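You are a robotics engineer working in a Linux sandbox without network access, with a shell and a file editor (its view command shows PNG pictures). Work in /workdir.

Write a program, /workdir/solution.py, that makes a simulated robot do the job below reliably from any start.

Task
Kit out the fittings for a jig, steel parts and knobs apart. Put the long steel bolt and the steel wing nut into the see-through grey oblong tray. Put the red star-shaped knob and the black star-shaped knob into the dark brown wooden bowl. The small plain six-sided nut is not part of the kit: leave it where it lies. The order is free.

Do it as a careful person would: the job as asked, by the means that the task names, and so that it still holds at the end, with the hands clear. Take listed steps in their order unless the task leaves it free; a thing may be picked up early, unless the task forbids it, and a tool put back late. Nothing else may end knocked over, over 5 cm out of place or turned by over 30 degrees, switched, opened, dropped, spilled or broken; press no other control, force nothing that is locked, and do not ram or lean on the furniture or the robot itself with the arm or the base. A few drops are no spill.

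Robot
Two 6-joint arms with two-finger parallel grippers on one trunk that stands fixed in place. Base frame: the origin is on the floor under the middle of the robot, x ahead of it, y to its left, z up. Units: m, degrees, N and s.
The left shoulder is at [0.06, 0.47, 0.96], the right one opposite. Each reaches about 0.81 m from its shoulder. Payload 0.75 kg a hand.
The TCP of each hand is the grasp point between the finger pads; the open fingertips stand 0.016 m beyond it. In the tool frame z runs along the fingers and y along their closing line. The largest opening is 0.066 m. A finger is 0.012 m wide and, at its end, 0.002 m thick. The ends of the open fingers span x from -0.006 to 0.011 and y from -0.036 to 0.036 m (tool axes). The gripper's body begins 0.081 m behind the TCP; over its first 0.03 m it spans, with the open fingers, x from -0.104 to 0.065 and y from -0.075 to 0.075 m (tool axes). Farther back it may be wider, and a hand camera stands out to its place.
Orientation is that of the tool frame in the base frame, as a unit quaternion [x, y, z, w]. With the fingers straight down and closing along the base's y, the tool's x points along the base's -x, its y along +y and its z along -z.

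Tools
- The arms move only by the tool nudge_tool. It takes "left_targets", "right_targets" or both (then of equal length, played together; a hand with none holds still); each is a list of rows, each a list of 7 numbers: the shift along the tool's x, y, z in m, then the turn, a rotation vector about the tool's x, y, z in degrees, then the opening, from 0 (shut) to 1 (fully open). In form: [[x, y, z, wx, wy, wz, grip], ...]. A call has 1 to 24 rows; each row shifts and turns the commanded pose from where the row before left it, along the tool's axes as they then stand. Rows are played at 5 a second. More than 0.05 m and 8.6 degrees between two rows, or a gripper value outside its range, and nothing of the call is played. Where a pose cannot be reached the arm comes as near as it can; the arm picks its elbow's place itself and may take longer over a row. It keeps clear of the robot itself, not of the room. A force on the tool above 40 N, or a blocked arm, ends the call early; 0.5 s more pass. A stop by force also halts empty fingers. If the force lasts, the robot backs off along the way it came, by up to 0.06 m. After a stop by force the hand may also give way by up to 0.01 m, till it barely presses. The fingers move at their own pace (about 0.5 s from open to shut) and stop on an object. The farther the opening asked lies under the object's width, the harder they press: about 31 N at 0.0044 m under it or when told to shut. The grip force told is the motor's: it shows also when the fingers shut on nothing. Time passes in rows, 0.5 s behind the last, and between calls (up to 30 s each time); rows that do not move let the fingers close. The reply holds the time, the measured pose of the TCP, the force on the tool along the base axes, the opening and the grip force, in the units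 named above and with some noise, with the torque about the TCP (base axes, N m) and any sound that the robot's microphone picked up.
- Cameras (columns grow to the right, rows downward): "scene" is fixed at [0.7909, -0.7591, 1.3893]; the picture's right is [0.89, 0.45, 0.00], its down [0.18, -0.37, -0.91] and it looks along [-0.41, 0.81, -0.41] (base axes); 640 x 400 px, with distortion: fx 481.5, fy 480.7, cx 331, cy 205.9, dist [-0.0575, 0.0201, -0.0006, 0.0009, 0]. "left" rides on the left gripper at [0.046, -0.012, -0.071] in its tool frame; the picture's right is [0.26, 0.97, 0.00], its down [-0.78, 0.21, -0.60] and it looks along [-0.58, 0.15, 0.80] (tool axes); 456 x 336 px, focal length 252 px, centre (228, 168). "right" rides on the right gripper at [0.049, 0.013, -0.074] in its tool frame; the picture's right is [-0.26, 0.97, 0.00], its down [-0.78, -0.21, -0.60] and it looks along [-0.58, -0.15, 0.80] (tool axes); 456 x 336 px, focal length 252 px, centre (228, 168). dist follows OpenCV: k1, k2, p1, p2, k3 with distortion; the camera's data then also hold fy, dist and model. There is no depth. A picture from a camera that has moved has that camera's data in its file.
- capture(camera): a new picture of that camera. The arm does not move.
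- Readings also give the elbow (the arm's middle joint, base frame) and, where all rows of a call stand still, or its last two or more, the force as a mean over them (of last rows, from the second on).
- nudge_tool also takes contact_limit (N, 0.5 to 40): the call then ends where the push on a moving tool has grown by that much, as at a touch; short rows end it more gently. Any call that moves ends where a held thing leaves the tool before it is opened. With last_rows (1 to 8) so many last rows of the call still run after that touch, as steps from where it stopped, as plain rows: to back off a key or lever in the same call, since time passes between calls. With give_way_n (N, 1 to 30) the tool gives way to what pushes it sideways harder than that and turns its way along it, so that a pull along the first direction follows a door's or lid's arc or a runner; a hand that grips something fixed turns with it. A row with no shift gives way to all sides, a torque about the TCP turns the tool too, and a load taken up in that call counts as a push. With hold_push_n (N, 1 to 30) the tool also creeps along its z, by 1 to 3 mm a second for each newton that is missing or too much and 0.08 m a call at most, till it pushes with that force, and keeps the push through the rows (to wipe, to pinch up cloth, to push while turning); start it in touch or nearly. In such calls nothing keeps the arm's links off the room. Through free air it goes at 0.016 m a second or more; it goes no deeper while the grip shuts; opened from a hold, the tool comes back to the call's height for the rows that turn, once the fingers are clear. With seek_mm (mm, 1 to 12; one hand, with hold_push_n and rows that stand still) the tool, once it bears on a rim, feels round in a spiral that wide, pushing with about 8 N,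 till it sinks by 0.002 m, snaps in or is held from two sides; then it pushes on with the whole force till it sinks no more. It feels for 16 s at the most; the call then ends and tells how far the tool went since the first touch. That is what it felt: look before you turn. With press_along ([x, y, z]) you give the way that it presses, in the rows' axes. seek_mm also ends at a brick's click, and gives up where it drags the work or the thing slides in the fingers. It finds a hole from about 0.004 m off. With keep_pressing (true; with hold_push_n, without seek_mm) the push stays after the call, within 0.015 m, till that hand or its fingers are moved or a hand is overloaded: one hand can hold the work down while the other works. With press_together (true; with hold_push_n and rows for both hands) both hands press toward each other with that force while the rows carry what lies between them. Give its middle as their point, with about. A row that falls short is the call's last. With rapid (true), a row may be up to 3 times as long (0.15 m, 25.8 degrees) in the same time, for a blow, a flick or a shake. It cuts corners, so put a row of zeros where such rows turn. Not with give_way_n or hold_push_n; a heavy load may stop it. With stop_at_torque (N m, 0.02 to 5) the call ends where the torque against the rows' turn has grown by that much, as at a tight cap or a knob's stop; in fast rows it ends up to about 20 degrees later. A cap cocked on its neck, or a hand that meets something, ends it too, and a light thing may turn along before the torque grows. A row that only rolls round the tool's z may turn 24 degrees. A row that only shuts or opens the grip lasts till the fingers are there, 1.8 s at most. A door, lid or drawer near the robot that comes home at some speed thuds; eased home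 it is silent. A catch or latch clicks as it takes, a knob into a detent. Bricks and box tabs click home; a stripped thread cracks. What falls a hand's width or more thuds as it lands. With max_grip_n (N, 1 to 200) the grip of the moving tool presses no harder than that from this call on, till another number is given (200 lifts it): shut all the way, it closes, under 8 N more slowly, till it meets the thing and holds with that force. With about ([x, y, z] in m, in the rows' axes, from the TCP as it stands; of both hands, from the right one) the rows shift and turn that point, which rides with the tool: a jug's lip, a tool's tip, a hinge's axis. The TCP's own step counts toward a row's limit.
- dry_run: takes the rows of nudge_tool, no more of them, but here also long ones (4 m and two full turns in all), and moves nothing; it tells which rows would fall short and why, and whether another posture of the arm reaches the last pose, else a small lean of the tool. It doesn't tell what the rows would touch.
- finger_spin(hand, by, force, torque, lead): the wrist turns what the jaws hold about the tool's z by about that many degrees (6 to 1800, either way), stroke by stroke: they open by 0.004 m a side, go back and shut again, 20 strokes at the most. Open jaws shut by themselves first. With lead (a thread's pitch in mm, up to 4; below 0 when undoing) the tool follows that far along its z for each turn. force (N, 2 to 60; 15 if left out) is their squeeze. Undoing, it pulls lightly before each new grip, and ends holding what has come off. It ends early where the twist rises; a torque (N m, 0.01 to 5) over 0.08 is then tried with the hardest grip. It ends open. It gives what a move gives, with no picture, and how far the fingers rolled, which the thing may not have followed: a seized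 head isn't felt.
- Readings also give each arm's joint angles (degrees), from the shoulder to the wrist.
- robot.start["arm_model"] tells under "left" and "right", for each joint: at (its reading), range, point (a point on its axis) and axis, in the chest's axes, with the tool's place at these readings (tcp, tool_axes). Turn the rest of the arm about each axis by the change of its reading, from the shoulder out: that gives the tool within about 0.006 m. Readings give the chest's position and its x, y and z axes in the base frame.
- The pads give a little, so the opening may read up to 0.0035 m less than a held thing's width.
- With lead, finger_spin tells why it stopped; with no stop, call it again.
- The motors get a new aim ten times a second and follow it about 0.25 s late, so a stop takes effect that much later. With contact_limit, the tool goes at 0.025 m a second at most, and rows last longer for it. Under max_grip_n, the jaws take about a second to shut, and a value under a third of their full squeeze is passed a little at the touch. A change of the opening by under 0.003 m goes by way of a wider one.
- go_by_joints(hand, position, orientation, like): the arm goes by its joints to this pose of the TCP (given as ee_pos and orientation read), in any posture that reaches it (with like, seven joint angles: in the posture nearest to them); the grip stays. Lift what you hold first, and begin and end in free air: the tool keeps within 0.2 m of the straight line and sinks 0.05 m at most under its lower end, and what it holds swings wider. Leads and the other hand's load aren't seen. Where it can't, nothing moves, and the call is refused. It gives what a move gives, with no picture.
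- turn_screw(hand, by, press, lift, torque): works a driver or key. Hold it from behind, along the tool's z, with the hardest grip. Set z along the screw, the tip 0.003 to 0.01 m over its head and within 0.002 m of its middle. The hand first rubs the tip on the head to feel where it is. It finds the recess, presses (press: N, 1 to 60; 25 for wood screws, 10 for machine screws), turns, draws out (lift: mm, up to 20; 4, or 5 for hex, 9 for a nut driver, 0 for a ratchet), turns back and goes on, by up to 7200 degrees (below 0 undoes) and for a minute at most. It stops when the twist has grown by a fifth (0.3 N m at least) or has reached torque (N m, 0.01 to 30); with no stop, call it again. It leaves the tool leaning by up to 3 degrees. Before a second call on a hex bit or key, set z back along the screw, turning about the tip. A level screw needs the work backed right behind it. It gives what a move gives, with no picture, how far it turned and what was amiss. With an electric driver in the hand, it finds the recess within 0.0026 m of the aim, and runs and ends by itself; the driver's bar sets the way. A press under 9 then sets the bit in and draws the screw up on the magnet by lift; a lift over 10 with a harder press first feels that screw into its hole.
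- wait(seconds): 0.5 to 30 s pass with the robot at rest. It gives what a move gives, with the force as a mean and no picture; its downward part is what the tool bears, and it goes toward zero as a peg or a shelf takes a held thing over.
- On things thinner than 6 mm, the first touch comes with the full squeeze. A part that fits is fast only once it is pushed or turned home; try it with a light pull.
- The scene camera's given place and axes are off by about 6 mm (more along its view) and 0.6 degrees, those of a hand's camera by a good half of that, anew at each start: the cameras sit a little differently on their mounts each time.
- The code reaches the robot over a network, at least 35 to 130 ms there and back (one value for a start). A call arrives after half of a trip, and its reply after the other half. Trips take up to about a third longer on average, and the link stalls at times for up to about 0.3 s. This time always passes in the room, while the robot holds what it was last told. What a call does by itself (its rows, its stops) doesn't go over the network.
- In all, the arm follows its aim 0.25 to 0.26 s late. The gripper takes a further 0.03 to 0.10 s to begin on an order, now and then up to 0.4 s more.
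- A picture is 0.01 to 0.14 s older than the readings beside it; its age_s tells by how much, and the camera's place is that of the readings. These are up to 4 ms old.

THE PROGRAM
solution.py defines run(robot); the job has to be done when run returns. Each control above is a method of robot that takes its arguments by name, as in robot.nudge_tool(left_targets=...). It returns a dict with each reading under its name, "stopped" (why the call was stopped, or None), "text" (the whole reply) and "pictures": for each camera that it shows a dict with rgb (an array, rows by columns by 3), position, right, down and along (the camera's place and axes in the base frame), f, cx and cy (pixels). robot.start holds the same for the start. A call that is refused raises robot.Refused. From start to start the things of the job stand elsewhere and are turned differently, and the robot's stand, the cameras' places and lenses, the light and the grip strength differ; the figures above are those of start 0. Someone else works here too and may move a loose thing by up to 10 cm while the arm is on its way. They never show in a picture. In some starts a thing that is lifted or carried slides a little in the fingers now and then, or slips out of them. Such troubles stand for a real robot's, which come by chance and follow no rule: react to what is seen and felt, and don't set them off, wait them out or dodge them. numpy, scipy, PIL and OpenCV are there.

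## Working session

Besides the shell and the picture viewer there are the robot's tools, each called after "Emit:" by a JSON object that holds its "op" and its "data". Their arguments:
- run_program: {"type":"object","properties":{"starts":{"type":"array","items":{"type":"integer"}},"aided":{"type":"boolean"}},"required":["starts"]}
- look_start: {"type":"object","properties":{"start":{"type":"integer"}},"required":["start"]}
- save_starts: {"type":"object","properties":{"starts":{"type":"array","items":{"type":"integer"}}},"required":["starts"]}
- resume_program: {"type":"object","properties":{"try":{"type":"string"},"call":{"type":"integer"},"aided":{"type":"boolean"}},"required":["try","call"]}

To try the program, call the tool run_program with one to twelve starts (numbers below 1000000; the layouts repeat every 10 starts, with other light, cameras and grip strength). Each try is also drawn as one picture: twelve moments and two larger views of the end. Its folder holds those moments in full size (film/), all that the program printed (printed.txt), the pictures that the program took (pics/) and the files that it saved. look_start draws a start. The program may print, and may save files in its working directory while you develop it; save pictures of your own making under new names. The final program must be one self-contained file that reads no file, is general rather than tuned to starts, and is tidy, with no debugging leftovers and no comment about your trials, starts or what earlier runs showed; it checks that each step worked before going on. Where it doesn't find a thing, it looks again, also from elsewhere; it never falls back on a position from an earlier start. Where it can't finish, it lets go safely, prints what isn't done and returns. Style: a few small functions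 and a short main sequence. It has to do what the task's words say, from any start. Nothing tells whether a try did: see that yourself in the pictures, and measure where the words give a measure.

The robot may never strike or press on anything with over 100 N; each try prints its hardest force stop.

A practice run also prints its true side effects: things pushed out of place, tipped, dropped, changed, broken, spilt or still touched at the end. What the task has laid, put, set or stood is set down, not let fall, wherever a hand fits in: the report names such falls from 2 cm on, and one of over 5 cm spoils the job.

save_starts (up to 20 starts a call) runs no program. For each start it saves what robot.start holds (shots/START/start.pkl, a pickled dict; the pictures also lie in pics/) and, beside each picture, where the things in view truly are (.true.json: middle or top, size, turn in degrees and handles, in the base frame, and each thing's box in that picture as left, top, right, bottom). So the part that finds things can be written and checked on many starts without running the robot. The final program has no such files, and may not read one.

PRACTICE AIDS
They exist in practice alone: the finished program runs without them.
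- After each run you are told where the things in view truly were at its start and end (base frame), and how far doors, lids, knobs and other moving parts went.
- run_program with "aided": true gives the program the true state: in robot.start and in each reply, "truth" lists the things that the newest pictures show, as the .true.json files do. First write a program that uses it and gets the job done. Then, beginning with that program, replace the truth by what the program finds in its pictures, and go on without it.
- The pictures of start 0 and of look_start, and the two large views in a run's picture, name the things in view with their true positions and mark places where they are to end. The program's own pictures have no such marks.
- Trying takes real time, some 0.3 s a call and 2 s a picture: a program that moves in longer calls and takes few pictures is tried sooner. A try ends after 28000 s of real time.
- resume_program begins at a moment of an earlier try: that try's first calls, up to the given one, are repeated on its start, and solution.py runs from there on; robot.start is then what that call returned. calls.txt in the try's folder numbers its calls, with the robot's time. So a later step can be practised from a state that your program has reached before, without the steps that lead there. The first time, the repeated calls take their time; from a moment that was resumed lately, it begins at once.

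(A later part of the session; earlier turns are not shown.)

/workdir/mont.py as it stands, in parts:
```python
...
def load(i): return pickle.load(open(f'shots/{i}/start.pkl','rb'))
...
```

Emit:
{"op": "run_program", "data": {"starts": [0,3,5,7,8,9], "aided": true}}

```text
start 0: the program ran to its end; ended at 261 s after 205 calls; force stops 0; side effects: none; picture: runs/022_start0/film.png
truly, at the start (base frame, m): bolt middle [0.497, -0.342, 0.939], turned -45.0 degrees; clear parts tray middle [0.593, -0.165, 0.947], turned -107.0 degrees; wing nut middle [0.574, -0.279, 0.94], turned 99.0 degrees; star knob middle [0.459, 0.195, 0.95], turned -117.0 degrees; turned walnut bowl middle [0.522, 0.053, 0.957], turned -168.0 degrees; star knob middle [0.733, 0.203, 0.95], turned 113.0 degrees; spare bar lamp middle [0.527, 0.667, 0.941], turned -172.0 degrees
truly, at the end (base frame, m): bolt middle [0.569, -0.168, 0.942], turned 49.0 degrees; clear parts tray middle [0.59, -0.164, 0.947], turned -107.0 degrees; wing nut middle [0.629, -0.172, 0.943], turned 162.0 degrees; star knob middle [0.526, 0.043, 0.956], turned -135.0 degrees; turned walnut bowl middle [0.522, 0.053, 0.957], turned -168.0 degrees; star knob middle [0.541, 0.07, 0.97], turned 95.0 degrees
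05 1.2 ] gap 0.046
[185 234s]    go left err [-0.3 -1.1 -5.1] turn 0.6 D 0.574 F [1.3, -0.9, -7.6] open 0.0657 
[186 236s]    go right err [ 3.7  3.9 -3.3] turn 0.8 D 0.570 F [-23.7, -13.7, -12.1] open 0.0661 
[187 237s]    go right err [1.4 1.  0.2] turn 0.2 D 0.570 F [25.1, 16.5, 11.3] open 0.0661 
[188 237s]   follow tray [ 2.6  0.  -2.9  0. ] 0.94/0.9
[188 237s]   inside bolt 0 [ 0.563 -0.168  0.897  0.002] 0.46/1.0 [array([-0., -0.,  0.])]
[188 237s]   way left [0.4  0.05 1.17] gap 0.154
[189 239s]    go left err [-2.5 -3.9 -1.5] turn 1.0 D 0.555 F [14.9, -19.3, 11.0] open 0.0657 
[190 240s]    go left err [-0.6  0.5  2.4] turn 0.5 D 0.555 F [14.1, -16.1, 9.8] open 0.0657 
[191 242s]    go right err [ 1.9 -0.4  1.2] turn 0.3 D 0.586 F [-25.4, -13.5, -11.0] open 0.0661 
[192 242s]   follow tray [-2.6  0.6  3.6  0. ] 0.96/0.3
[192 242s]   inside wing nut 0 [ 0.627 -0.168 -0.251  0.002] 0.57/1.0 [array([1., 0., 0.])]
[192 242s]   way right [ 0.33 -0.13  1.23] gap 0.089
[193 245s]    go right err [-1.8  3.1  1. ] turn 1.0 D 0.550 F [4.6, 5.8, 0.1] open 0.0661 
[194 246s]    go right err [-0.9  1.6  0.9] turn 0.7 D 0.550 F [6.8, 11.2, 8.6] open 0.0661 
[195 248s]    go left err [-1.3  0.1  0.5] turn 1.4 D 0.578 F [-18.2, 15.2, -9.9] open 0.0657 
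[196 249s]    go left err [ 1.2 -1.2 -2.8] turn 0.3 D 0.578 F [20.4, -19.0, 10.0] open 0.0657 
[197 249s]   follow bowl [0.5 0.  0.  0. ] 0.83/1.0
[197 249s]   inside red knob 0 [0.517 0.048 0.    0.01 ] 0.82/0.9 [array([-4., -4.,  0.])]
[197 249s]   way right [ 0.35 -0.11  1.23] gap 0.102
[198 251s]    go right err [ 1.6  1.8 -2.1] turn 0.3 D 0.570 F [-12.4, -15.1, -19.9] open 0.0661 
[199 252s]    go left err [-0.7 -0.5  2. ] turn 0.5 D 0.585 F [-20.6, 16.6, -12.7] open 0.0657 
[200 252s]   follow bowl [-0.5  0.9  0.   0. ] 0.84/0.8
[200 252s]   inside black knob 0 [0.546 0.071 0.    0.01 ] 0.83/1.0 [array([-1.,  0.,  0.])]
[201 255s]    go right err [-0.7 -5.1  9.4] turn 0.7 D 0.472 F [6.2, 5.3, 3.7] open 0.0661 
[202 256s]    go right err [1.  0.1 2.5] turn 0.5 D 0.472 F [10.2, 2.4, 10.7] open 0.0661 
[203 259s]    go left err [ 4.5  5.2 16.6] turn 4.1 D 0.477 F [10.8, -6.6, 7.9] open 0.0657 
[204 260s]    go left err [ 3.2 -1.9 -2.9] turn 0.9 D 0.477 F [0.0, 1.1, 3.5] open 0.0657 
[205 261s]    go left err [-2.4  0.8  2.7] turn 0.7 D 0.477 F [10.3, -6.0, 9.4] open 0.0657 
The bolt is in the tray.
The wing nut is in the tray.
The red knob is in the bowl.
The black knob is in the bowl.
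peak MB 495 cpu 30.004479

start 3: the program ran to its end; ended at 246 s after 187 calls; force stops 0; side effects: none; picture: runs/022_start3/film.png
truly, at the start (base frame, m): bolt middle [0.528, -0.238, 0.939], turned -156.0 degrees; clear parts tray middle [0.556, -0.057, 0.947], turned 89.0 degrees; wing nut middle [0.62, -0.184, 0.94], turned 125.0 degrees; star knob middle [0.518, 0.282, 0.95], turned 180.0 degrees; turned walnut bowl middle [0.509, 0.131, 0.957], turned 159.0 degrees; star knob middle [0.683, 0.197, 0.95], turned 94.0 degrees
truly, at the end (base frame, m): bolt middle [0.538, -0.044, 0.942], turned -160.0 degrees; clear parts tray middle [0.555, -0.058, 0.947], turned 89.0 degrees; wing nut middle [0.601, -0.043, 0.943], turned 178.0 degrees; star knob middle [0.513, 0.121, 0.956], turned 154.0 degrees; turned walnut bowl middle [0.509, 0.131, 0.957], turned 159.0 degrees; star knob middle [0.5, 0.155, 0.963], turned 76.0 degrees
truly, parts that move: narrow chest top drawer slides from 0 (shut) to 420 (open) mm: 0 at the start, 0 to 0 on the way, 0 at the end
4] open 0.066 
[167 220s]    go right err [ 2.7  5.5 -3.7] turn 1.4 D 0.566 F [-22.6, -19.3, -11.7] open 0.066 
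[168 221s]    go right err [ 1.9  1.1 -2.4] turn 0.4 D 0.566 F [22.8, 21.4, 9.7] open 0.066 
[169 221s]   follow tray [1.3 0.6 0.  0. ] 0.94/0.7
[169 221s]   inside bolt 0 [ 5.470e-01 -4.200e-02  3.516e+00  2.000e-03] 0.54/1.0 [array([-1., -1.,  0.])]
[169 221s]   way left [0.4  0.12 1.22] gap 0.100
[170 223s]    go left err [ 1.4 -0.   0. ] turn 0.6 D 0.582 F [-16.0, 16.2, -22.9] open 0.066 
[171 224s]    go left err [-0.8  0.8  1.4] turn 0.5 D 0.582 F [18.5, -18.7, 20.7] open 0.066 
[172 225s]    go right err [ 1.1 -0.9  4.3] turn 0.4 D 0.577 F [-23.6, -17.9, -10.2] open 0.066 
[173 225s]   follow tray [-1.3 -0.6  0.4  0. ] 0.94/0.2
[173 225s]   inside wing nut 0 [ 0.605 -0.043  0.023  0.002] 0.65/1.0 [array([0., 0., 0.])]
[173 225s]   way right [ 0.32 -0.09  1.2 ] gap 0.114
[174 229s]    go right err [-3.9  7.2 -2.1] turn 1.0 D 0.538 F [1.0, -1.0, -10.4] open 0.066 
[175 230s]    go right err [-1.   1.3  1.4] turn 0.9 D 0.538 F [10.3, 16.9, 13.9] open 0.066 
[176 231s]    go right err [ 1.1 -0.8 -1.6] turn 0.4 D 0.538 F [-9.0, -14.2, -13.7] open 0.066 
[177 233s]    go left err [ 2.7 -3.6  2.5] turn 0.4 D 0.562 F [-19.1, 13.6, -10.7] open 0.066 
[178 233s]   follow bowl [0. 0. 0. 0.] 0.83/0.8
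[178 233s]   inside red knob 0 [0.507 0.111 0.    0.01 ] 0.67/0.6 [array([ -6., -14.,   0.])]
[178 233s]   way right [ 0.32 -0.07  1.2 ] gap 0.152
[179 235s]    go right err [ 1.3 -1.2  0.6] turn 0.5 D 0.548 F [-9.3, -16.8, -16.9] open 0.066 
[180 236s]    go right err [-0.1  1.  -0.4] turn 0.2 D 0.548 F [-8.8, -16.1, -16.2] open 0.066 
[181 237s]    go left err [0.1 0.2 3.2] turn 0.2 D 0.575 F [-22.9, 16.3, -13.9] open 0.066 
[182 237s]   follow bowl [0.5 0.  0.  0. ] 0.83/0.9
[182 237s]   inside black knob 0 [0.509 0.149 0.    0.01 ] 0.87/1.0 [array([ 0., -0.,  0.])]
[183 240s]    go right err [ 6.9 -5.7  7.6] turn 1.4 D 0.476 F [13.0, 7.7, 9.6] open 0.066 
[184 241s]    go right err [-0.1  0.8 -1.4] turn 0.4 D 0.476 F [13.1, 5.4, 11.1] open 0.066 
[185 244s]    go left err [2.3 0.3 9.6] turn 1.2 D 0.476 F [11.9, -7.5, 9.7] open 0.066 
[186 245s]    go left err [0.3 0.4 0.8] turn 0.8 D 0.476 F [11.3, -4.7, 11.0] open 0.066 
[187 246s]    go left err [ 2.  -1.3 -1.2] turn 0.2 D 0.476 F [-9.9, 6.7, -13.6] open 0.066 
The bolt is in the tray.
The wing nut is in the tray.
The red knob is in the bowl.
The black knob is in the bowl.
peak MB 501 cpu 29.427995

start 5: the program ran to its end; ended at 297 s after 227 calls; force stops 0; side effects: none; picture: runs/022_start5/film.png
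truly, at the start (base frame, m): bolt middle [0.474, -0.334, 0.939], turned -48.0 degrees; clear parts tray middle [0.519, -0.082, 0.948], turned 93.0 degrees; wing nut middle [0.544, -0.295, 0.94], turned 58.0 degrees; star knob middle [0.553, 0.294, 0.95], turned -166.0 degrees; turned walnut bowl middle [0.488, 0.073, 0.957], turned -99.0 degrees; star knob middle [0.631, 0.296, 0.95], turned 116.0 degrees
truly, at the end (base frame, m): bolt middle [0.493, -0.087, 0.942], turned 20.0 degrees; clear parts tray middle [0.519, -0.082, 0.948], turned 93.0 degrees; wing nut middle [0.551, -0.064, 0.943], turned 78.0 degrees; star knob middle [0.499, 0.067, 0.956], turned -173.0 degrees; turned walnut bowl middle [0.488, 0.073, 0.957], turned -99.0 degrees; star knob middle [0.469, 0.088, 0.962], turned 112.0 degrees
truly, parts that move: end chest top drawer slides from 0 (shut) to 420 (open) mm: 0 at the start, 0 to 0 on the way, 0 at the end; end chest second drawer slides from 0 (shut) to 420 (open) mm: 0 at the start, 0 to 0 on the way, 0 at the end
.5, 19.2, -12.9] open 0.0656 
[208 270s]   follow bowl [1.8 0.  0.  0. ] 0.83/0.9
[208 270s]   inside black knob 0 [0.482 0.078 0.    0.01 ] 0.88/1.0 [array([17., -5., 10.])]
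[208 270s]   way left [0.32 0.1  1.22] gap 0.097
[209 273s]    go left err [-2.2 -4.6 -0.2] turn 0.5 D 0.555 F [0.6, 2.1, -9.5] open 0.0656 
[210 275s]    go right err [ 4.   7.2 -4.7] turn 0.9 D 0.563 F [-20.4, -16.7, -12.9] open 0.066 
[211 276s]    go right err [1.2 0.8 0.8] turn 0.2 D 0.563 F [21.1, 18.7, 10.9] open 0.066 
[212 276s]   follow tray [-1.3 -0.6 -1.4  0. ] 0.92/0.9
[212 276s]   inside bolt 0 [ 0.491 -0.092  0.362  0.002] 0.72/1.0 [array([0., 0., 0.])]
[212 276s]   way left [0.36 0.11 1.22] gap 0.114
[213 278s]    go left err [ 1.8 -2.9 -0.1] turn 0.6 D 0.569 F [-14.4, 16.1, -20.5] open 0.0656 
[214 279s]    go right err [ 0.6 -0.5  0.8] turn 0.2 D 0.558 F [-2.2, -1.3, 2.7] open 0.066 
[215 279s]   follow tray [0.6 0.6 1.1 0. ] 0.94/0.4
[215 279s]   inside wing nut 0 [ 0.555 -0.068  1.297  0.002] 0.52/1.0 [array([0., 1., 0.])]
[215 279s]   way right [ 0.32 -0.12  1.23] gap 0.115
[216 283s]    go right err [-2.2  5.2  0.9] turn 0.6 D 0.554 F [0.6, -1.3, -11.4] open 0.066 
[217 284s]    go right err [-0.3  1.6  0.7] turn 0.5 D 0.554 F [10.5, 16.7, 16.2] open 0.066 
[218 286s]    go left err [ 2.9 -3.4 -5.7] turn 0.6 D 0.580 F [-20.6, 19.4, -12.9] open 0.0656 
[219 287s]    go left err [ 0.6  0.6 -1.8] turn 0.4 D 0.580 F [22.6, -21.4, 10.8] open 0.0656 
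[220 287s]   follow bowl [-0.5  0.   0.   0. ] 0.84/0.9
[220 287s]   inside red knob 1 [0.498 0.069 2.57  0.01 ] 0.79/1.0 [array([-2.,  0., 14.])]
[220 287s]   way right [ 0.3  -0.11  1.23] gap 0.136
[221 288s]    go right err [0.5 0.5 0.1] turn 0.4 D 0.552 F [11.8, 15.6, 16.7] open 0.066 
[222 289s]    go left err [ 0.9 -0.4  1.5] turn 0.3 D 0.564 F [20.9, -20.0, 11.2] open 0.0656 
[223 289s]   follow bowl [0. 0. 0. 0.] 0.82/1.0
[223 289s]   inside black knob 0 [0.482 0.078 0.    0.01 ] 0.87/1.0 [array([0., 0., 0.])]
[224 293s]    go right err [ 1.7 -5.3 -1.5] turn 1.6 D 0.478 F [8.1, 4.4, 4.8] open 0.066 
[225 294s]    go right err [ 2.1  1.7 -4.7] turn 0.9 D 0.478 F [-9.8, -6.4, -13.4] open 0.066 
[226 296s]    go left err [-2.8  1.   0.8] turn 2.3 D 0.474 F [11.5, -7.0, 9.6] open 0.0656 
[227 297s]    go left err [ 2.2 -0.2 -3.3] turn 0.6 D 0.474 F [-10.3, 7.1, -10.8] open 0.0656 
The bolt is in the tray.
The wing nut is in the tray.
The red knob is in the bowl.
The black knob is in the bowl.
peak MB 548 cpu 35.181261

start 7: the program ran to its end; ended at 308 s after 219 calls; force stops 2, the hardest at 40 N; side effects: none; picture: runs/022_start7/film.png
truly, at the start (base frame, m): bolt middle [0.455, -0.292, 0.939], turned 153.0 degrees; clear parts tray middle [0.448, -0.049, 0.947], turned 170.0 degrees; wing nut middle [0.6, -0.167, 0.94], turned 7.0 degrees; star knob middle [0.512, 0.36, 0.95], turned -39.0 degrees; turned walnut bowl middle [0.506, 0.142, 0.957], turned 94.0 degrees; star knob middle [0.745, 0.245, 0.95], turned -25.0 degrees; end chest top drawer middle [0.514, -0.38, 0.785], slid to 0.0 (shut 0.0, open 0.42)
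truly, at the end (base frame, m): bolt middle [0.443, -0.078, 0.942], turned -95.0 degrees; clear parts tray middle [0.448, -0.049, 0.947], turned 170.0 degrees; wing nut middle [0.463, -0.016, 0.943], turned 21.0 degrees; star knob middle [0.515, 0.135, 0.956], turned -67.0 degrees; turned walnut bowl middle [0.506, 0.142, 0.957], turned 93.0 degrees; star knob middle [0.484, 0.138, 0.969], turned -9.0 degrees; end chest top drawer middle [0.514, -0.38, 0.785], slid to 0.0 (shut 0.0, open 0.42)
truly, parts that move: end chest top drawer slides from 0 (shut) to 420 (open) mm: 0 at the start, 0 to 0 on the way, 0 at the end; end chest second drawer slides from 0 (shut) to 420 (open) mm: 0 at the start, 0 to 0 on the way, 0 at the end; end chest third drawer slides from 0 (shut) to 420 (open) mm: 0 at the start, 0 to 0 on the way, 0 at the end
.0659 
[199 282s]    go right err [ 0.7  5.1 -5.5] turn 1.0 D 0.565 F [-16.9, -17.8, -11.8] open 0.066 
[200 283s]    go right err [-0.2  1.5 -0.1] turn 0.4 D 0.565 F [18.7, 20.7, 10.4] open 0.066 
[201 283s]   follow tray [ 0.6  3.2 -0.   0. ] 0.96/0.8
[201 283s]   inside bolt 0 [ 4.400e-01 -7.400e-02  4.638e+00  2.000e-03] 0.51/1.0 [array([-1., -1.,  0.])]
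[201 283s]   way left [0.28 0.17 1.22] gap 0.140
[202 285s]    go left err [ 1.3  0.6 -2.5] turn 0.9 D 0.511 F [6.8, -12.7, 14.8] open 0.0659 
[203 286s]    go left err [ 1.1  0.6 -0.6] turn 0.1 D 0.511 F [7.2, -12.1, 14.2] open 0.0659 
[204 287s]    go right err [2.5 1.8 0.6] turn 0.5 D 0.585 F [-12.8, -16.0, -7.9] open 0.066 
[205 288s]    go right err [ 0.5  0.1 -1.5] turn 0.2 D 0.585 F [20.2, 25.6, 12.0] open 0.066 
[206 288s]   follow tray [ 0.  -2.6 -0.4  0. ] 0.96/0.5
[206 288s]   inside wing nut 0 [ 0.46  -0.017  0.399  0.002] 0.56/1.0 [array([1., 1., 0.])]
[206 288s]   way right [ 0.32 -0.08  1.2 ] gap 0.136
[207 291s]    go right err [-3.8 -2.3  3.9] turn 0.7 D 0.542 F [9.9, 15.7, 14.3] open 0.066 
[208 292s]    go right err [-0.3  3.8 -3.2] turn 0.5 D 0.542 F [-8.8, -13.8, -13.5] open 0.066 
[209 295s]    go left err [ 5.8 -6.2 -2.3] turn 0.8 D 0.579 F [-24.2, 17.8, -15.2] open 0.0659 
[210 296s]    go left err [ 1.6 -1.  -0.5] turn 0.3 D 0.579 F [26.5, -20.3, 13.2] open 0.0659 
[211 296s]   follow bowl [0.5 0.  0.  0. ] 0.76/0.8
[211 296s]   inside red knob 1 [0.508 0.142 3.191 0.01 ] 0.73/1.0 [array([-1.,  4., 14.])]
[211 296s]   way right [ 0.32 -0.07  1.23] gap 0.135
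[212 298s]    go right err [-0.1  3.  -1.5] turn 0.8 D 0.581 F [-10.5, -18.0, -20.6] open 0.066 
[213 299s]    go right err [-0.5  1.   1. ] turn 0.6 D 0.581 F [12.4, 19.5, 20.1] open 0.066 
[214 300s]    go left err [1.  1.3 1.7] turn 0.6 D 0.564 F [22.9, -17.0, 12.3] open 0.0659 
[215 300s]   follow bowl [-0.5  0.   0.   0. ] 0.80/1.0
[215 300s]   inside black knob 0 [0.485 0.136 0.    0.01 ] 0.91/1.0 [array([-0.,  1.,  0.])]
[216 304s]    go right err [-1.2 -3.6 11. ] turn 1.0 D 0.475 F [7.3, 4.8, 5.3] open 0.066 
[217 305s]    go right err [ 4.1  2.9 -2.9] turn 0.3 D 0.475 F [1.9, 0.2, 8.7] open 0.066 
[218 307s]    go left err [-0.9  1.2  5.1] turn 0.7 D 0.474 F [12.1, -7.5, 9.4] open 0.0659 
[219 308s]    go left err [ 1.7 -1.1 -2.3] turn 0.5 D 0.474 F [2.4, 0.3, 8.1] open 0.0659 
The bolt is in the tray.
The wing nut is in the tray.
The red knob is in the bowl.
The black knob is in the bowl.
peak MB 504 cpu 37.327611

start 8: the program ran to its end; ended at 245 s after 187 calls; force stops 0; side effects: none; picture: runs/022_start8/film.png
truly, at the start (base frame, m): bolt middle [0.485, -0.358, 0.939], turned -124.0 degrees; clear parts tray middle [0.403, -0.12, 0.948], turned -120.0 degrees; wing nut middle [0.424, -0.275, 0.94], turned -156.0 degrees; star knob middle [0.368, 0.223, 0.95], turned -146.0 degrees; turned walnut bowl middle [0.533, 0.088, 0.957], turned 84.0 degrees; star knob middle [0.622, 0.282, 0.95], turned 10.0 degrees; spare bar lamp middle [0.527, 0.767, 0.941], turned -172.0 degrees
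truly, at the end (base frame, m): bolt middle [0.429, -0.137, 0.942], turned -139.0 degrees; clear parts tray middle [0.403, -0.12, 0.948], turned -120.0 degrees; wing nut middle [0.386, -0.102, 0.943], turned 155.0 degrees; star knob middle [0.538, 0.082, 0.956], turned -153.0 degrees; turned walnut bowl middle [0.533, 0.088, 0.957], turned 84.0 degrees; star knob middle [0.516, 0.101, 0.969], turned -12.0 degrees
truly, parts that move: end chest top drawer slides from 0 (shut) to 420 (open) mm: 0 at the start, 0 to 0 on the way, 0 at the end; end chest second drawer slides from 0 (shut) to 420 (open) mm: 0 at the start, 0 to 0 on the way, 0 at the end
67 219s]    go left err [-3.3 -5.9  1.3] turn 1.0 D 0.558 F [0.1, 2.4, -12.4] open 0.0655 
[168 220s]    go left err [-0.8 -1.4 -0.6] turn 0.3 D 0.558 F [8.1, -18.5, 17.7] open 0.0655 
[169 222s]    go right err [-2.6  1.6  0. ] turn 1.5 D 0.575 F [-19.0, -16.3, -11.9] open 0.066 
[170 223s]    go right err [ 0.9  1.3 -3.9] turn 0.2 D 0.575 F [21.2, 19.6, 11.1] open 0.066 
[171 223s]   follow tray [ 0.6 -1.3  0.   0. ] 0.96/0.7
[171 223s]   inside bolt 0 [ 4.28e-01 -1.34e-01  3.89e+00  2.00e-03] 0.58/1.0 [array([-0., -0.,  0.])]
[171 223s]   way left [0.23 0.11 1.22] gap 0.129
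[172 224s]    go left err [ 1.5 -0.5  0.1] turn 0.5 D 0.527 F [8.3, -14.1, 15.8] open 0.0655 
[173 225s]    go left err [ 0.2 -1.7 -0.1] turn 0.3 D 0.527 F [-6.1, 12.6, -17.3] open 0.0655 
[174 227s]    go right err [-1.4  0.1  0.5] turn 0.1 D 0.570 F [18.1, 20.5, 10.2] open 0.066 
[175 227s]   follow tray [0.  0.6 0.  0. ] 0.96/0.8
[175 227s]   inside wing nut 0 [ 3.810e-01 -1.020e-01  2.718e+00  2.000e-03] 0.60/1.0 [array([-1.,  1.,  0.])]
[175 227s]   way right [ 0.34 -0.1   1.23] gap 0.093
[176 229s]    go right err [-1.6 -2.2 -6.2] turn 1.4 D 0.574 F [1.0, 1.7, -5.1] open 0.066 
[177 230s]    go right err [-0.8  1.9 -0.9] turn 0.5 D 0.574 F [-10.2, -14.5, -17.9] open 0.066 
[178 233s]    go left err [-2.1 -7.2 -6.2] turn 1.1 D 0.567 F [-21.1, 16.8, -12.4] open 0.0655 
[179 234s]    go left err [ 2.7 -0.1 -2.4] turn 0.3 D 0.567 F [16.1, -15.1, 5.0] open 0.0655 
[180 234s]   follow bowl [0. 0. 0. 0.] 0.81/0.9
[180 234s]   inside red knob 1 [0.53  0.063 3.841 0.01 ] 0.58/0.4 [array([ -1., -21.,  14.])]
[180 234s]   way right [ 0.34 -0.09  1.23] gap 0.131
[181 236s]    go right err [ 0.  -0.3 -1.2] turn 0.3 D 0.576 F [-3.2, -5.1, -2.5] open 0.066 
[182 237s]    go left err [1.5 0.8 2.4] turn 0.5 D 0.581 F [-13.2, 11.1, -6.1] open 0.0655 
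[183 237s]   follow bowl [0.5 0.  0.  0. ] 0.81/1.0
[183 237s]   inside black knob 0 [0.517 0.098 0.    0.01 ] 0.89/1.0 [array([-2.,  2.,  0.])]
[184 240s]    go right err [-1.7  0.9  9.4] turn 1.1 D 0.476 F [10.3, 7.6, 8.3] open 0.066 
[185 241s]    go right err [-0.3 -0.5  1. ] turn 0.4 D 0.476 F [11.9, 6.6, 9.8] open 0.066 
[186 244s]    go left err [ 0.5 -4.4 10.9] turn 1.1 D 0.477 F [10.9, -7.9, 10.0] open 0.0655 
[187 245s]    go left err [ 0.2 -0.1  0.6] turn 0.3 D 0.477 F [11.3, -8.0, 12.6] open 0.0655 
The bolt is in the tray.
The wing nut is in the tray.
The red knob is in the bowl.
The black knob is in the bowl.
peak MB 513 cpu 30.278667

start 9: the program ran to its end; ended at 265 s after 195 calls; force stops 0; side effects: none; picture: runs/022_start9/film.png
truly, at the start (base frame, m): bolt middle [0.615, -0.397, 0.939], turned 148.0 degrees; clear parts tray middle [0.526, -0.193, 0.947], turned 102.0 degrees; wing nut middle [0.523, -0.378, 0.94], turned 122.0 degrees; star knob middle [0.457, 0.187, 0.95], turned -79.0 degrees; turned walnut bowl middle [0.44, -0.01, 0.957], turned 112.0 degrees; star knob middle [0.624, 0.203, 0.95], turned 12.0 degrees; spare bar lamp middle [0.527, 0.767, 0.941], turned -172.0 degrees
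truly, at the end (base frame, m): bolt middle [0.489, -0.207, 0.942], turned -150.0 degrees; clear parts tray middle [0.528, -0.195, 0.947], turned 101.0 degrees; wing nut middle [0.559, -0.172, 0.943], turned -132.0 degrees; star knob middle [0.448, -0.02, 0.956], turned -97.0 degrees; turned walnut bowl middle [0.44, -0.01, 0.957], turned 112.0 degrees; star knob middle [0.427, 0.005, 0.969], turned -13.0 degrees
truly, parts that move: end chest top drawer slides from 0 (shut) to 420 (open) mm: 0 at the start, 0 to 0 on the way, 0 at the end; end chest second drawer slides from 0 (shut) to 420 (open) mm: 0 at the start, 0 to 0 on the way, 0 at the end
 open 0.0658 
[175 237s]   follow tray [ 2.6  1.3 -0.4  0. ] 0.90/1.0
[175 237s]   inside bolt 0 [ 4.98e-01 -2.05e-01  3.69e+00  2.00e-03] 0.53/1.0 [array([ 1., -2.,  0.])]
[175 237s]   way left [0.37 0.04 1.2 ] gap 0.147
[176 239s]    go left err [-0.3  0.4 -1.4] turn 0.5 D 0.578 F [-13.6, 18.0, -18.2] open 0.0657 
[177 241s]    go right err [ 1.1 -0.5 -1.3] turn 0.5 D 0.567 F [23.8, 15.0, 9.6] open 0.0658 
[178 242s]    go right err [ 0.4 -0.7 -1.1] turn 0.3 D 0.567 F [23.8, 13.9, 10.0] open 0.0658 
[179 242s]   follow tray [-3.9  0.   0.4  0. ] 0.89/0.3
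[179 242s]   inside wing nut 0 [ 0.562 -0.171  0.797  0.002] 0.51/1.0 [array([0., 0., 0.])]
[179 242s]   way left [0.27 0.17 1.23] gap 0.139
[180 245s]    go left err [ 2.8  2.7 11.4] turn 1.8 D 0.514 F [8.2, -8.7, 11.2] open 0.0657 
[181 246s]    go left err [ 2.4 -2.  -3.7] turn 0.7 D 0.514 F [1.0, -0.9, 9.9] open 0.0657 
[182 247s]    go left err [-0.5 -2.3 -2.4] turn 0.6 D 0.514 F [4.8, -4.5, 0.0] open 0.0657 
[183 249s]    go right err [-4.4 -2.2 15.3] turn 2.3 D 0.581 F [-16.1, -20.2, -13.1] open 0.0658 
[184 250s]    go right err [0.8 0.  0.7] turn 0.4 D 0.581 F [-15.1, -15.6, -9.1] open 0.0658 
[185 250s]   follow bowl [-2.3 -4.1  0.   0. ] 0.82/0.9
[185 250s]   inside red knob 0 [ 0.446 -0.025  0.     0.01 ] 0.86/0.9 [array([-1., -8.,  0.])]
[185 250s]   way left [0.26 0.19 1.23] gap 0.146
[186 252s]    go left err [-1.1  1.   2.8] turn 0.7 D 0.505 F [7.1, -9.1, 14.3] open 0.0657 
[187 253s]    go left err [ 2.  -3.3 -5.3] turn 0.9 D 0.505 F [-3.7, 6.5, -7.3] open 0.0657 
[188 254s]    go right err [ 1.7  0.6 -0.3] turn 0.6 D 0.558 F [16.2, 19.8, 9.6] open 0.0658 
[189 255s]    go right err [-0.1 -1.2 -0.6] turn 0.2 D 0.558 F [11.3, 13.4, 3.3] open 0.0658 
[190 255s]   follow bowl [0.  1.4 0.  0. ] 0.82/1.0
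[190 255s]   inside black knob 0 [0.433 0.01  0.    0.01 ] 0.84/1.0 [array([-3., 10.,  0.])]
[191 259s]    go right err [-0.5 -9.1  1. ] turn 2.0 D 0.475 F [9.9, 6.6, 8.1] open 0.0658 
[192 260s]    go right err [ 3.9  1.5 -3.1] turn 0.6 D 0.475 F [-9.8, -6.2, -11.4] open 0.0658 
[193 263s]    go left err [-1.2  8.7  5.7] turn 2.8 D 0.477 F [2.4, -2.6, 5.6] open 0.0657 
[194 264s]    go left err [-0.1  0.7  0.5] turn 0.7 D 0.477 F [-9.5, 6.7, -13.5] open 0.0657 
[195 265s]    go left err [-0.  -1.   0.4] turn 0.2 D 0.477 F [-8.8, 5.1, -12.9] open 0.0657 
The bolt is in the tray.
The wing nut is in the tray.
The red knob is in the bowl.
The black knob is in the bowl.
peak MB 513 cpu 32.063413
```

```bash
cd /workdir && for s in 0 3 5 7 8 9; do echo "== $s"; grep -E "^[a-z ]+: |stop|want|grasp wing|gripped wing" runs/022_start$s/printed.txt | cut -c1-330; done; grep -B8 -A6 stopped runs/022_start7/printed.txt | cut -c1-200
```

```text
== 0
[71 99s]  want askew 89
[71 99s]  grasp wing nut right margin 3 tilt 48 heading 6 yaw 99 open 0.066 D 0.423
[91 119s]  gripped wing nut 0.0345 31.6 at [12.5  1.3  6.5]
== 3
[68 94s]  want askew 62
[68 94s]  grasp wing nut right margin 3 tilt 52 heading 2 yaw 123 open 0.066 D 0.508
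[82 109s]  gripped wing nut 0.0134 25.2 at [11.1  0.9  5.9]
== 5
[67 92s]  want askew 62
[67 92s]  grasp wing nut right margin 3 tilt 52 heading -56 yaw 64 open 0.066 D 0.514
[81 108s]  gripped wing nut 0.0003 26.0 at [ 7.9 -1.1  9.1]
wing nut: the grip missed it
[89 121s]  want askew 62
[89 121s]  grasp wing nut right margin 3 tilt 52 heading 63 yaw 121 open 0.066 D 0.419
[104 138s]  gripped wing nut 0.0117 32.6 at [ 8.1 -0.8  9.4]
red knob: it is not where it was
== 7
bolt: it is not where it was
[78 117s]  want askew 72
[78 117s]  grasp wing nut right margin 3 tilt 42 heading 84 yaw 11 open 0.066 D 0.567
[87 129s]    go right err [-2.  -6.  20.4] turn 0.8 D 0.566 F [0.8, 1.1, -0.8] open 0.0661 stopped in row 7 (right hand): the arm was blocked (forearm on something outside); the commanded pose is now the measured one
[90 135s]    go right err [-1.1 -1.3 13.1] turn 1.0 D 0.566 F [-10.9, -2.5, -2.0] open 0.0661 stopped in row 5 (right hand): the force on the tool passed its limit at 40 N (the readings are from after the stop); the commanded pose is now the measured one
[93 140s]    go right err [-0.1  0.9 14.9] turn 1.5 D 0.566 F [-12.0, -2.5, -2.6] open 0.0661 stopped in row 4 (right hand): the force on the tool passed its limit at 40 N (the readings are from after the stop); the commanded pose is now the measured one
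wing nut: the right arm was stopped: stopped in row 4 (right hand): the force on the tool passed its limit at 40 N (the readings are from after the stop); the commanded pose is now the measured one
[93 140s]  want askew 72
[93 140s]  grasp wing nut right margin 3 tilt 48 heading -36 yaw 23 open 0.066 D 0.583
[113 165s]  gripped wing nut 0.0131 25.2 at [9.9 0.7 8.8]
== 8
[65 90s]  want askew 89
[65 90s]  grasp wing nut right margin 3 tilt 52 heading 118 yaw 26 open 0.066 D 0.450
[81 108s]  gripped wing nut 0.0343 29.7 at [ 9.9 -1.5  6.5]
== 9
[70 102s]  want askew 62
[70 102s]  grasp wing nut right margin 3 tilt 42 heading 1 yaw 123 open 0.066 D 0.370
[84 118s]  gripped wing nut 0.0131 33.2 at [10.4 -0.3  9.8]
[78 117s]   way left [0.27 0.15 1.21] gap 0.161
[79 120s]    go left err [-1.9 -0.4  3.6] turn 0.8 D 0.510 F [8.1, -13.0, 15.2] open 0.066 
[80 121s]    go left err [ 0.8 -0.4 -3.3] turn 0.7 D 0.510 F [-1.1, -2.6, 6.4] open 0.066 
[82 124s]    go right err [-5.   0.3 15. ] turn 4.0 D 0.576 F [-26.7, -5.4, -9.1] open 0.0661 
[83 126s]    go right err [ 1.9 -1.2 -0.6] turn 0.5 D 0.576 F [-25.5, -6.5, -6.6] open 0.0661 
[84 126s]    go right err [ 1.9  1.  -2.3] turn 0.8 D 0.567 F [29.5, 6.1, 5.4] open 0.0661 
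[85 126s]   follow tray [ 2.6 -1.9  0.4  0. ] 0.93/1.0
[86 126s]   follow wing nut [ 1.  -1.9 11.5  0. ] 0.74/1.0
[87 129s]    go right err [-2.  -6.  20.4] turn 0.8 D 0.566 F [0.8, 1.1, -0.8] open 0.0661 stopped in row 7 (right hand): the arm was blocked (forearm on something outside); the commanded pose is now 
[88 131s]    go right err [ 0.7 -4.4 18.7] turn 1.6 D 0.566 F [-9.8, -3.3, 4.2] open 0.0661 
[89 133s]    go right err [ 1.1 -1.7 14.5] turn 1.7 D 0.566 F [-10.3, -4.8, 9.7] open 0.0661 
[90 135s]    go right err [-1.1 -1.3 13.1] turn 1.0 D 0.566 F [-10.9, -2.5, -2.0] open 0.0661 stopped in row 5 (right hand): the force on the tool passed its limit at 40 N (the readings are from after
[91 137s]    go right err [ 0.9 -0.3 14.1] turn 1.8 D 0.566 F [-3.5, -2.2, 4.9] open 0.0661 
[92 139s]    go right err [ 0.2  0.2 13.5] turn 1.4 D 0.566 F [-27.9, -8.1, 2.9] open 0.0661 
[93 140s]    go right err [-0.1  0.9 14.9] turn 1.5 D 0.566 F [-12.0, -2.5, -2.6] open 0.0661 stopped in row 4 (right hand): the force on the tool passed its limit at 40 N (the readings are from after
wing nut: the right arm was stopped: stopped in row 4 (right hand): the force on the tool passed its limit at 40 N (the readings are from after the stop); the commanded pose is now the measured one
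[93 140s]  want askew 72
[93 140s]  grasp wing nut right margin 3 tilt 48 heading -36 yaw 23 open 0.066 D 0.583
[93 140s]   way left [0.27 0.15 1.21] gap 0.127
[94 142s]    go left err [0.1 1.7 5. ] turn 0.7 D 0.510 F [1.9, 0.4, -11.2] open 0.066 
[95 143s]    go left err [ 1.6 -2.4  1.3] turn 0.4 D 0.510 F [-0.5, 4.2, 0.1] open 0.066 
[97 146s]    go right err [ 0.9 -0.5 15.1] turn 1.7 D 0.578 F [-14.3, -3.0, -9.5] open 0.0661 
```

View /workdir/runs/022_start7/film.png

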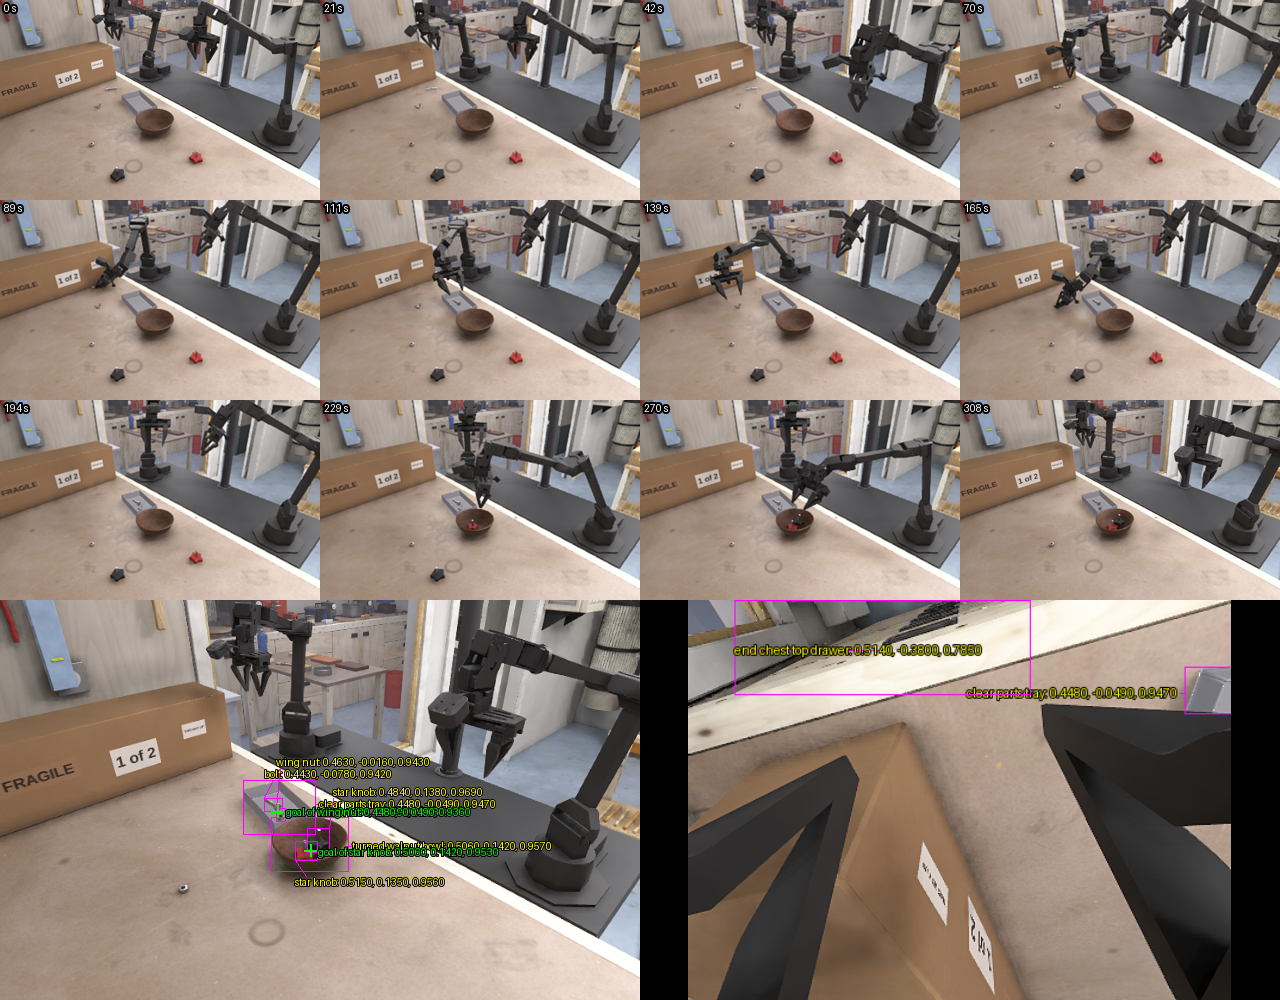

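```bash
cd /workdir && grep -h extent runs/022_*/printed.txt runs/021_*/printed.txt; python3 - <<'E'
import pickle
L=pickle.load(open('runs/022_start7/log.pkl','rb'))
for i in (84,87,88,89,90,93): o=L[i][2]; print(i,o['right_ee_pos'],o['right_orientation'],o['right_elbow'],o['right_joint angles'])
print(L[0][2]['arm_model']['right'])
E
```

```text
[34 44s] extent 0.331 -0.538 0.600
[34 45s] extent 0.338 -0.547 0.544
[34 45s] extent 0.438 -0.584 0.520
[34 46s] extent 0.331 -0.396 0.536
[34 44s] extent 0.330 -0.563 0.523
[34 47s] extent 0.339 -0.554 0.567
[34 46s] extent 0.331 -0.540 0.580
[34 45s] extent 0.338 -0.497 0.552
[34 45s] extent 0.336 -0.545 0.550
[34 46s] extent 0.329 -0.586 0.543
[34 47s] extent 0.440 -0.578 0.523
[34 46s] extent 0.336 -0.564 0.526
84 [0.5973, -0.2253, 1.011] [-0.624, 0.695, 0.228, 0.275] [0.2852, -0.422, 1.1612] [12.3, 37.5, 0.0, 52.9, 39.9, 76.1, -76.8]
87 [0.5978, -0.2006, 0.9966] [-0.632, 0.688, 0.224, 0.278] [0.2871, -0.4078, 1.1566] [14.8, 39.4, 0.0, 52.3, 39.7, 73.4, -77.0]
88 [0.6005, -0.199, 0.9949] [-0.63, 0.688, 0.22, 0.285] [0.2868, -0.409, 1.1525] [15.0, 39.3, 0.0, 52.9, 39.9, 71.9, -77.4]
89 [0.6008, -0.1964, 0.9907] [-0.631, 0.687, 0.221, 0.286] [0.2903, -0.4083, 1.1538] [15.2, 39.6, 0.0, 53.3, 40.2, 71.2, -77.8]
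90 [0.5986, -0.1959, 0.9893] [-0.632, 0.688, 0.223, 0.28] [0.2913, -0.4071, 1.1528] [15.4, 39.6, 0.0, 53.3, 39.8, 71.8, -77.4]
93 [0.5996, -0.1937, 0.9911] [-0.632, 0.686, 0.222, 0.284] [0.2878, -0.4049, 1.1552] [15.5, 39.7, 0.0, 52.9, 40.0, 71.5, -77.5]
{'at': [0.03, -19.19, 0.0, 90.74, -0.08, 108.97, -0.2], 'range': [[-175.0, 175.0], [-104.0, 70.0], [0.0, 0.0], [2.0, 178.0], [-175.0, 175.0], [-105.0, 126.0], [-175.0, 175.0]], 'point': [[0.06, -0.47, -0.0481], [0.06, -0.47, 0.0], [0.06, -0.47, 0.0], [0.0176, -0.47, 0.3029], [0.2073, -0.4699, 0.3662], [0.3022, -0.4699, 0.3979], [0.3012, -0.47, 0.2931]], 'axis': [[0.0, 0.0, 1.0], [-0.0005, 1.0, 0.0], [0.0, 0.0, 0.0], [-0.0005, 1.0, 0.0], [0.9486, 0.0004, 0.3166], [0.0, 1.0, -0.0014], [-0.009, -0.0014, -1.0]], 'slides': [False, False, False, False, False, False, False], 'tcp': [0.3005, -0.4702, 0.1981], 'tool_axes': [[-1.0, -0.0026, 0.0082], [-0.0026, 1.0, -0.0014], [-0.0082, -0.0014, -1.0]]}
```

```bash
cd /workdir && python3 - <<'E'
import cv2
ims=[cv2.imread(f'shots/{i}/pics/000_scene.png') for i in range(10)]
import numpy as np
print([i.shape for i in ims])
s=[cv2.putText(cv2.resize(im,(480,300)),str(k),(5,20),0,.7,(0,0,255),2) for k,im in enumerate(ims)]+[np.zeros((300,480,3),np.uint8)]*2
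cv2.imwrite('v/a.png',np.vstack([np.hstack(s[i:i+4]) for i in (0,4,8)]))
cv2.imwrite('v/b.png',cv2.resize(ims[7],None,fx=2,fy=2))
E
cat shots/7/pics/000_scene.json
```

```text
[(400, 640, 3), (400, 640, 3), (400, 640, 3), (400, 640, 3), (400, 640, 3), (400, 640, 3), (400, 640, 3), (400, 640, 3), (400, 640, 3), (400, 640, 3)]
{"position": [0.935, 0.6784, 1.4642], "right": [-0.7395, 0.6731, 0.0], "down": [0.3426, 0.3764, -0.8608], "along": [-0.5794, -0.6366, -0.5089], "f": 423.8, "cx": 331.0, "cy": 205.9, "fy": 423.1, "dist": [-0.0575, 0.0201, -0.0006, 0.0009, 0], "model": "radial", "age_s": 0.041}
```

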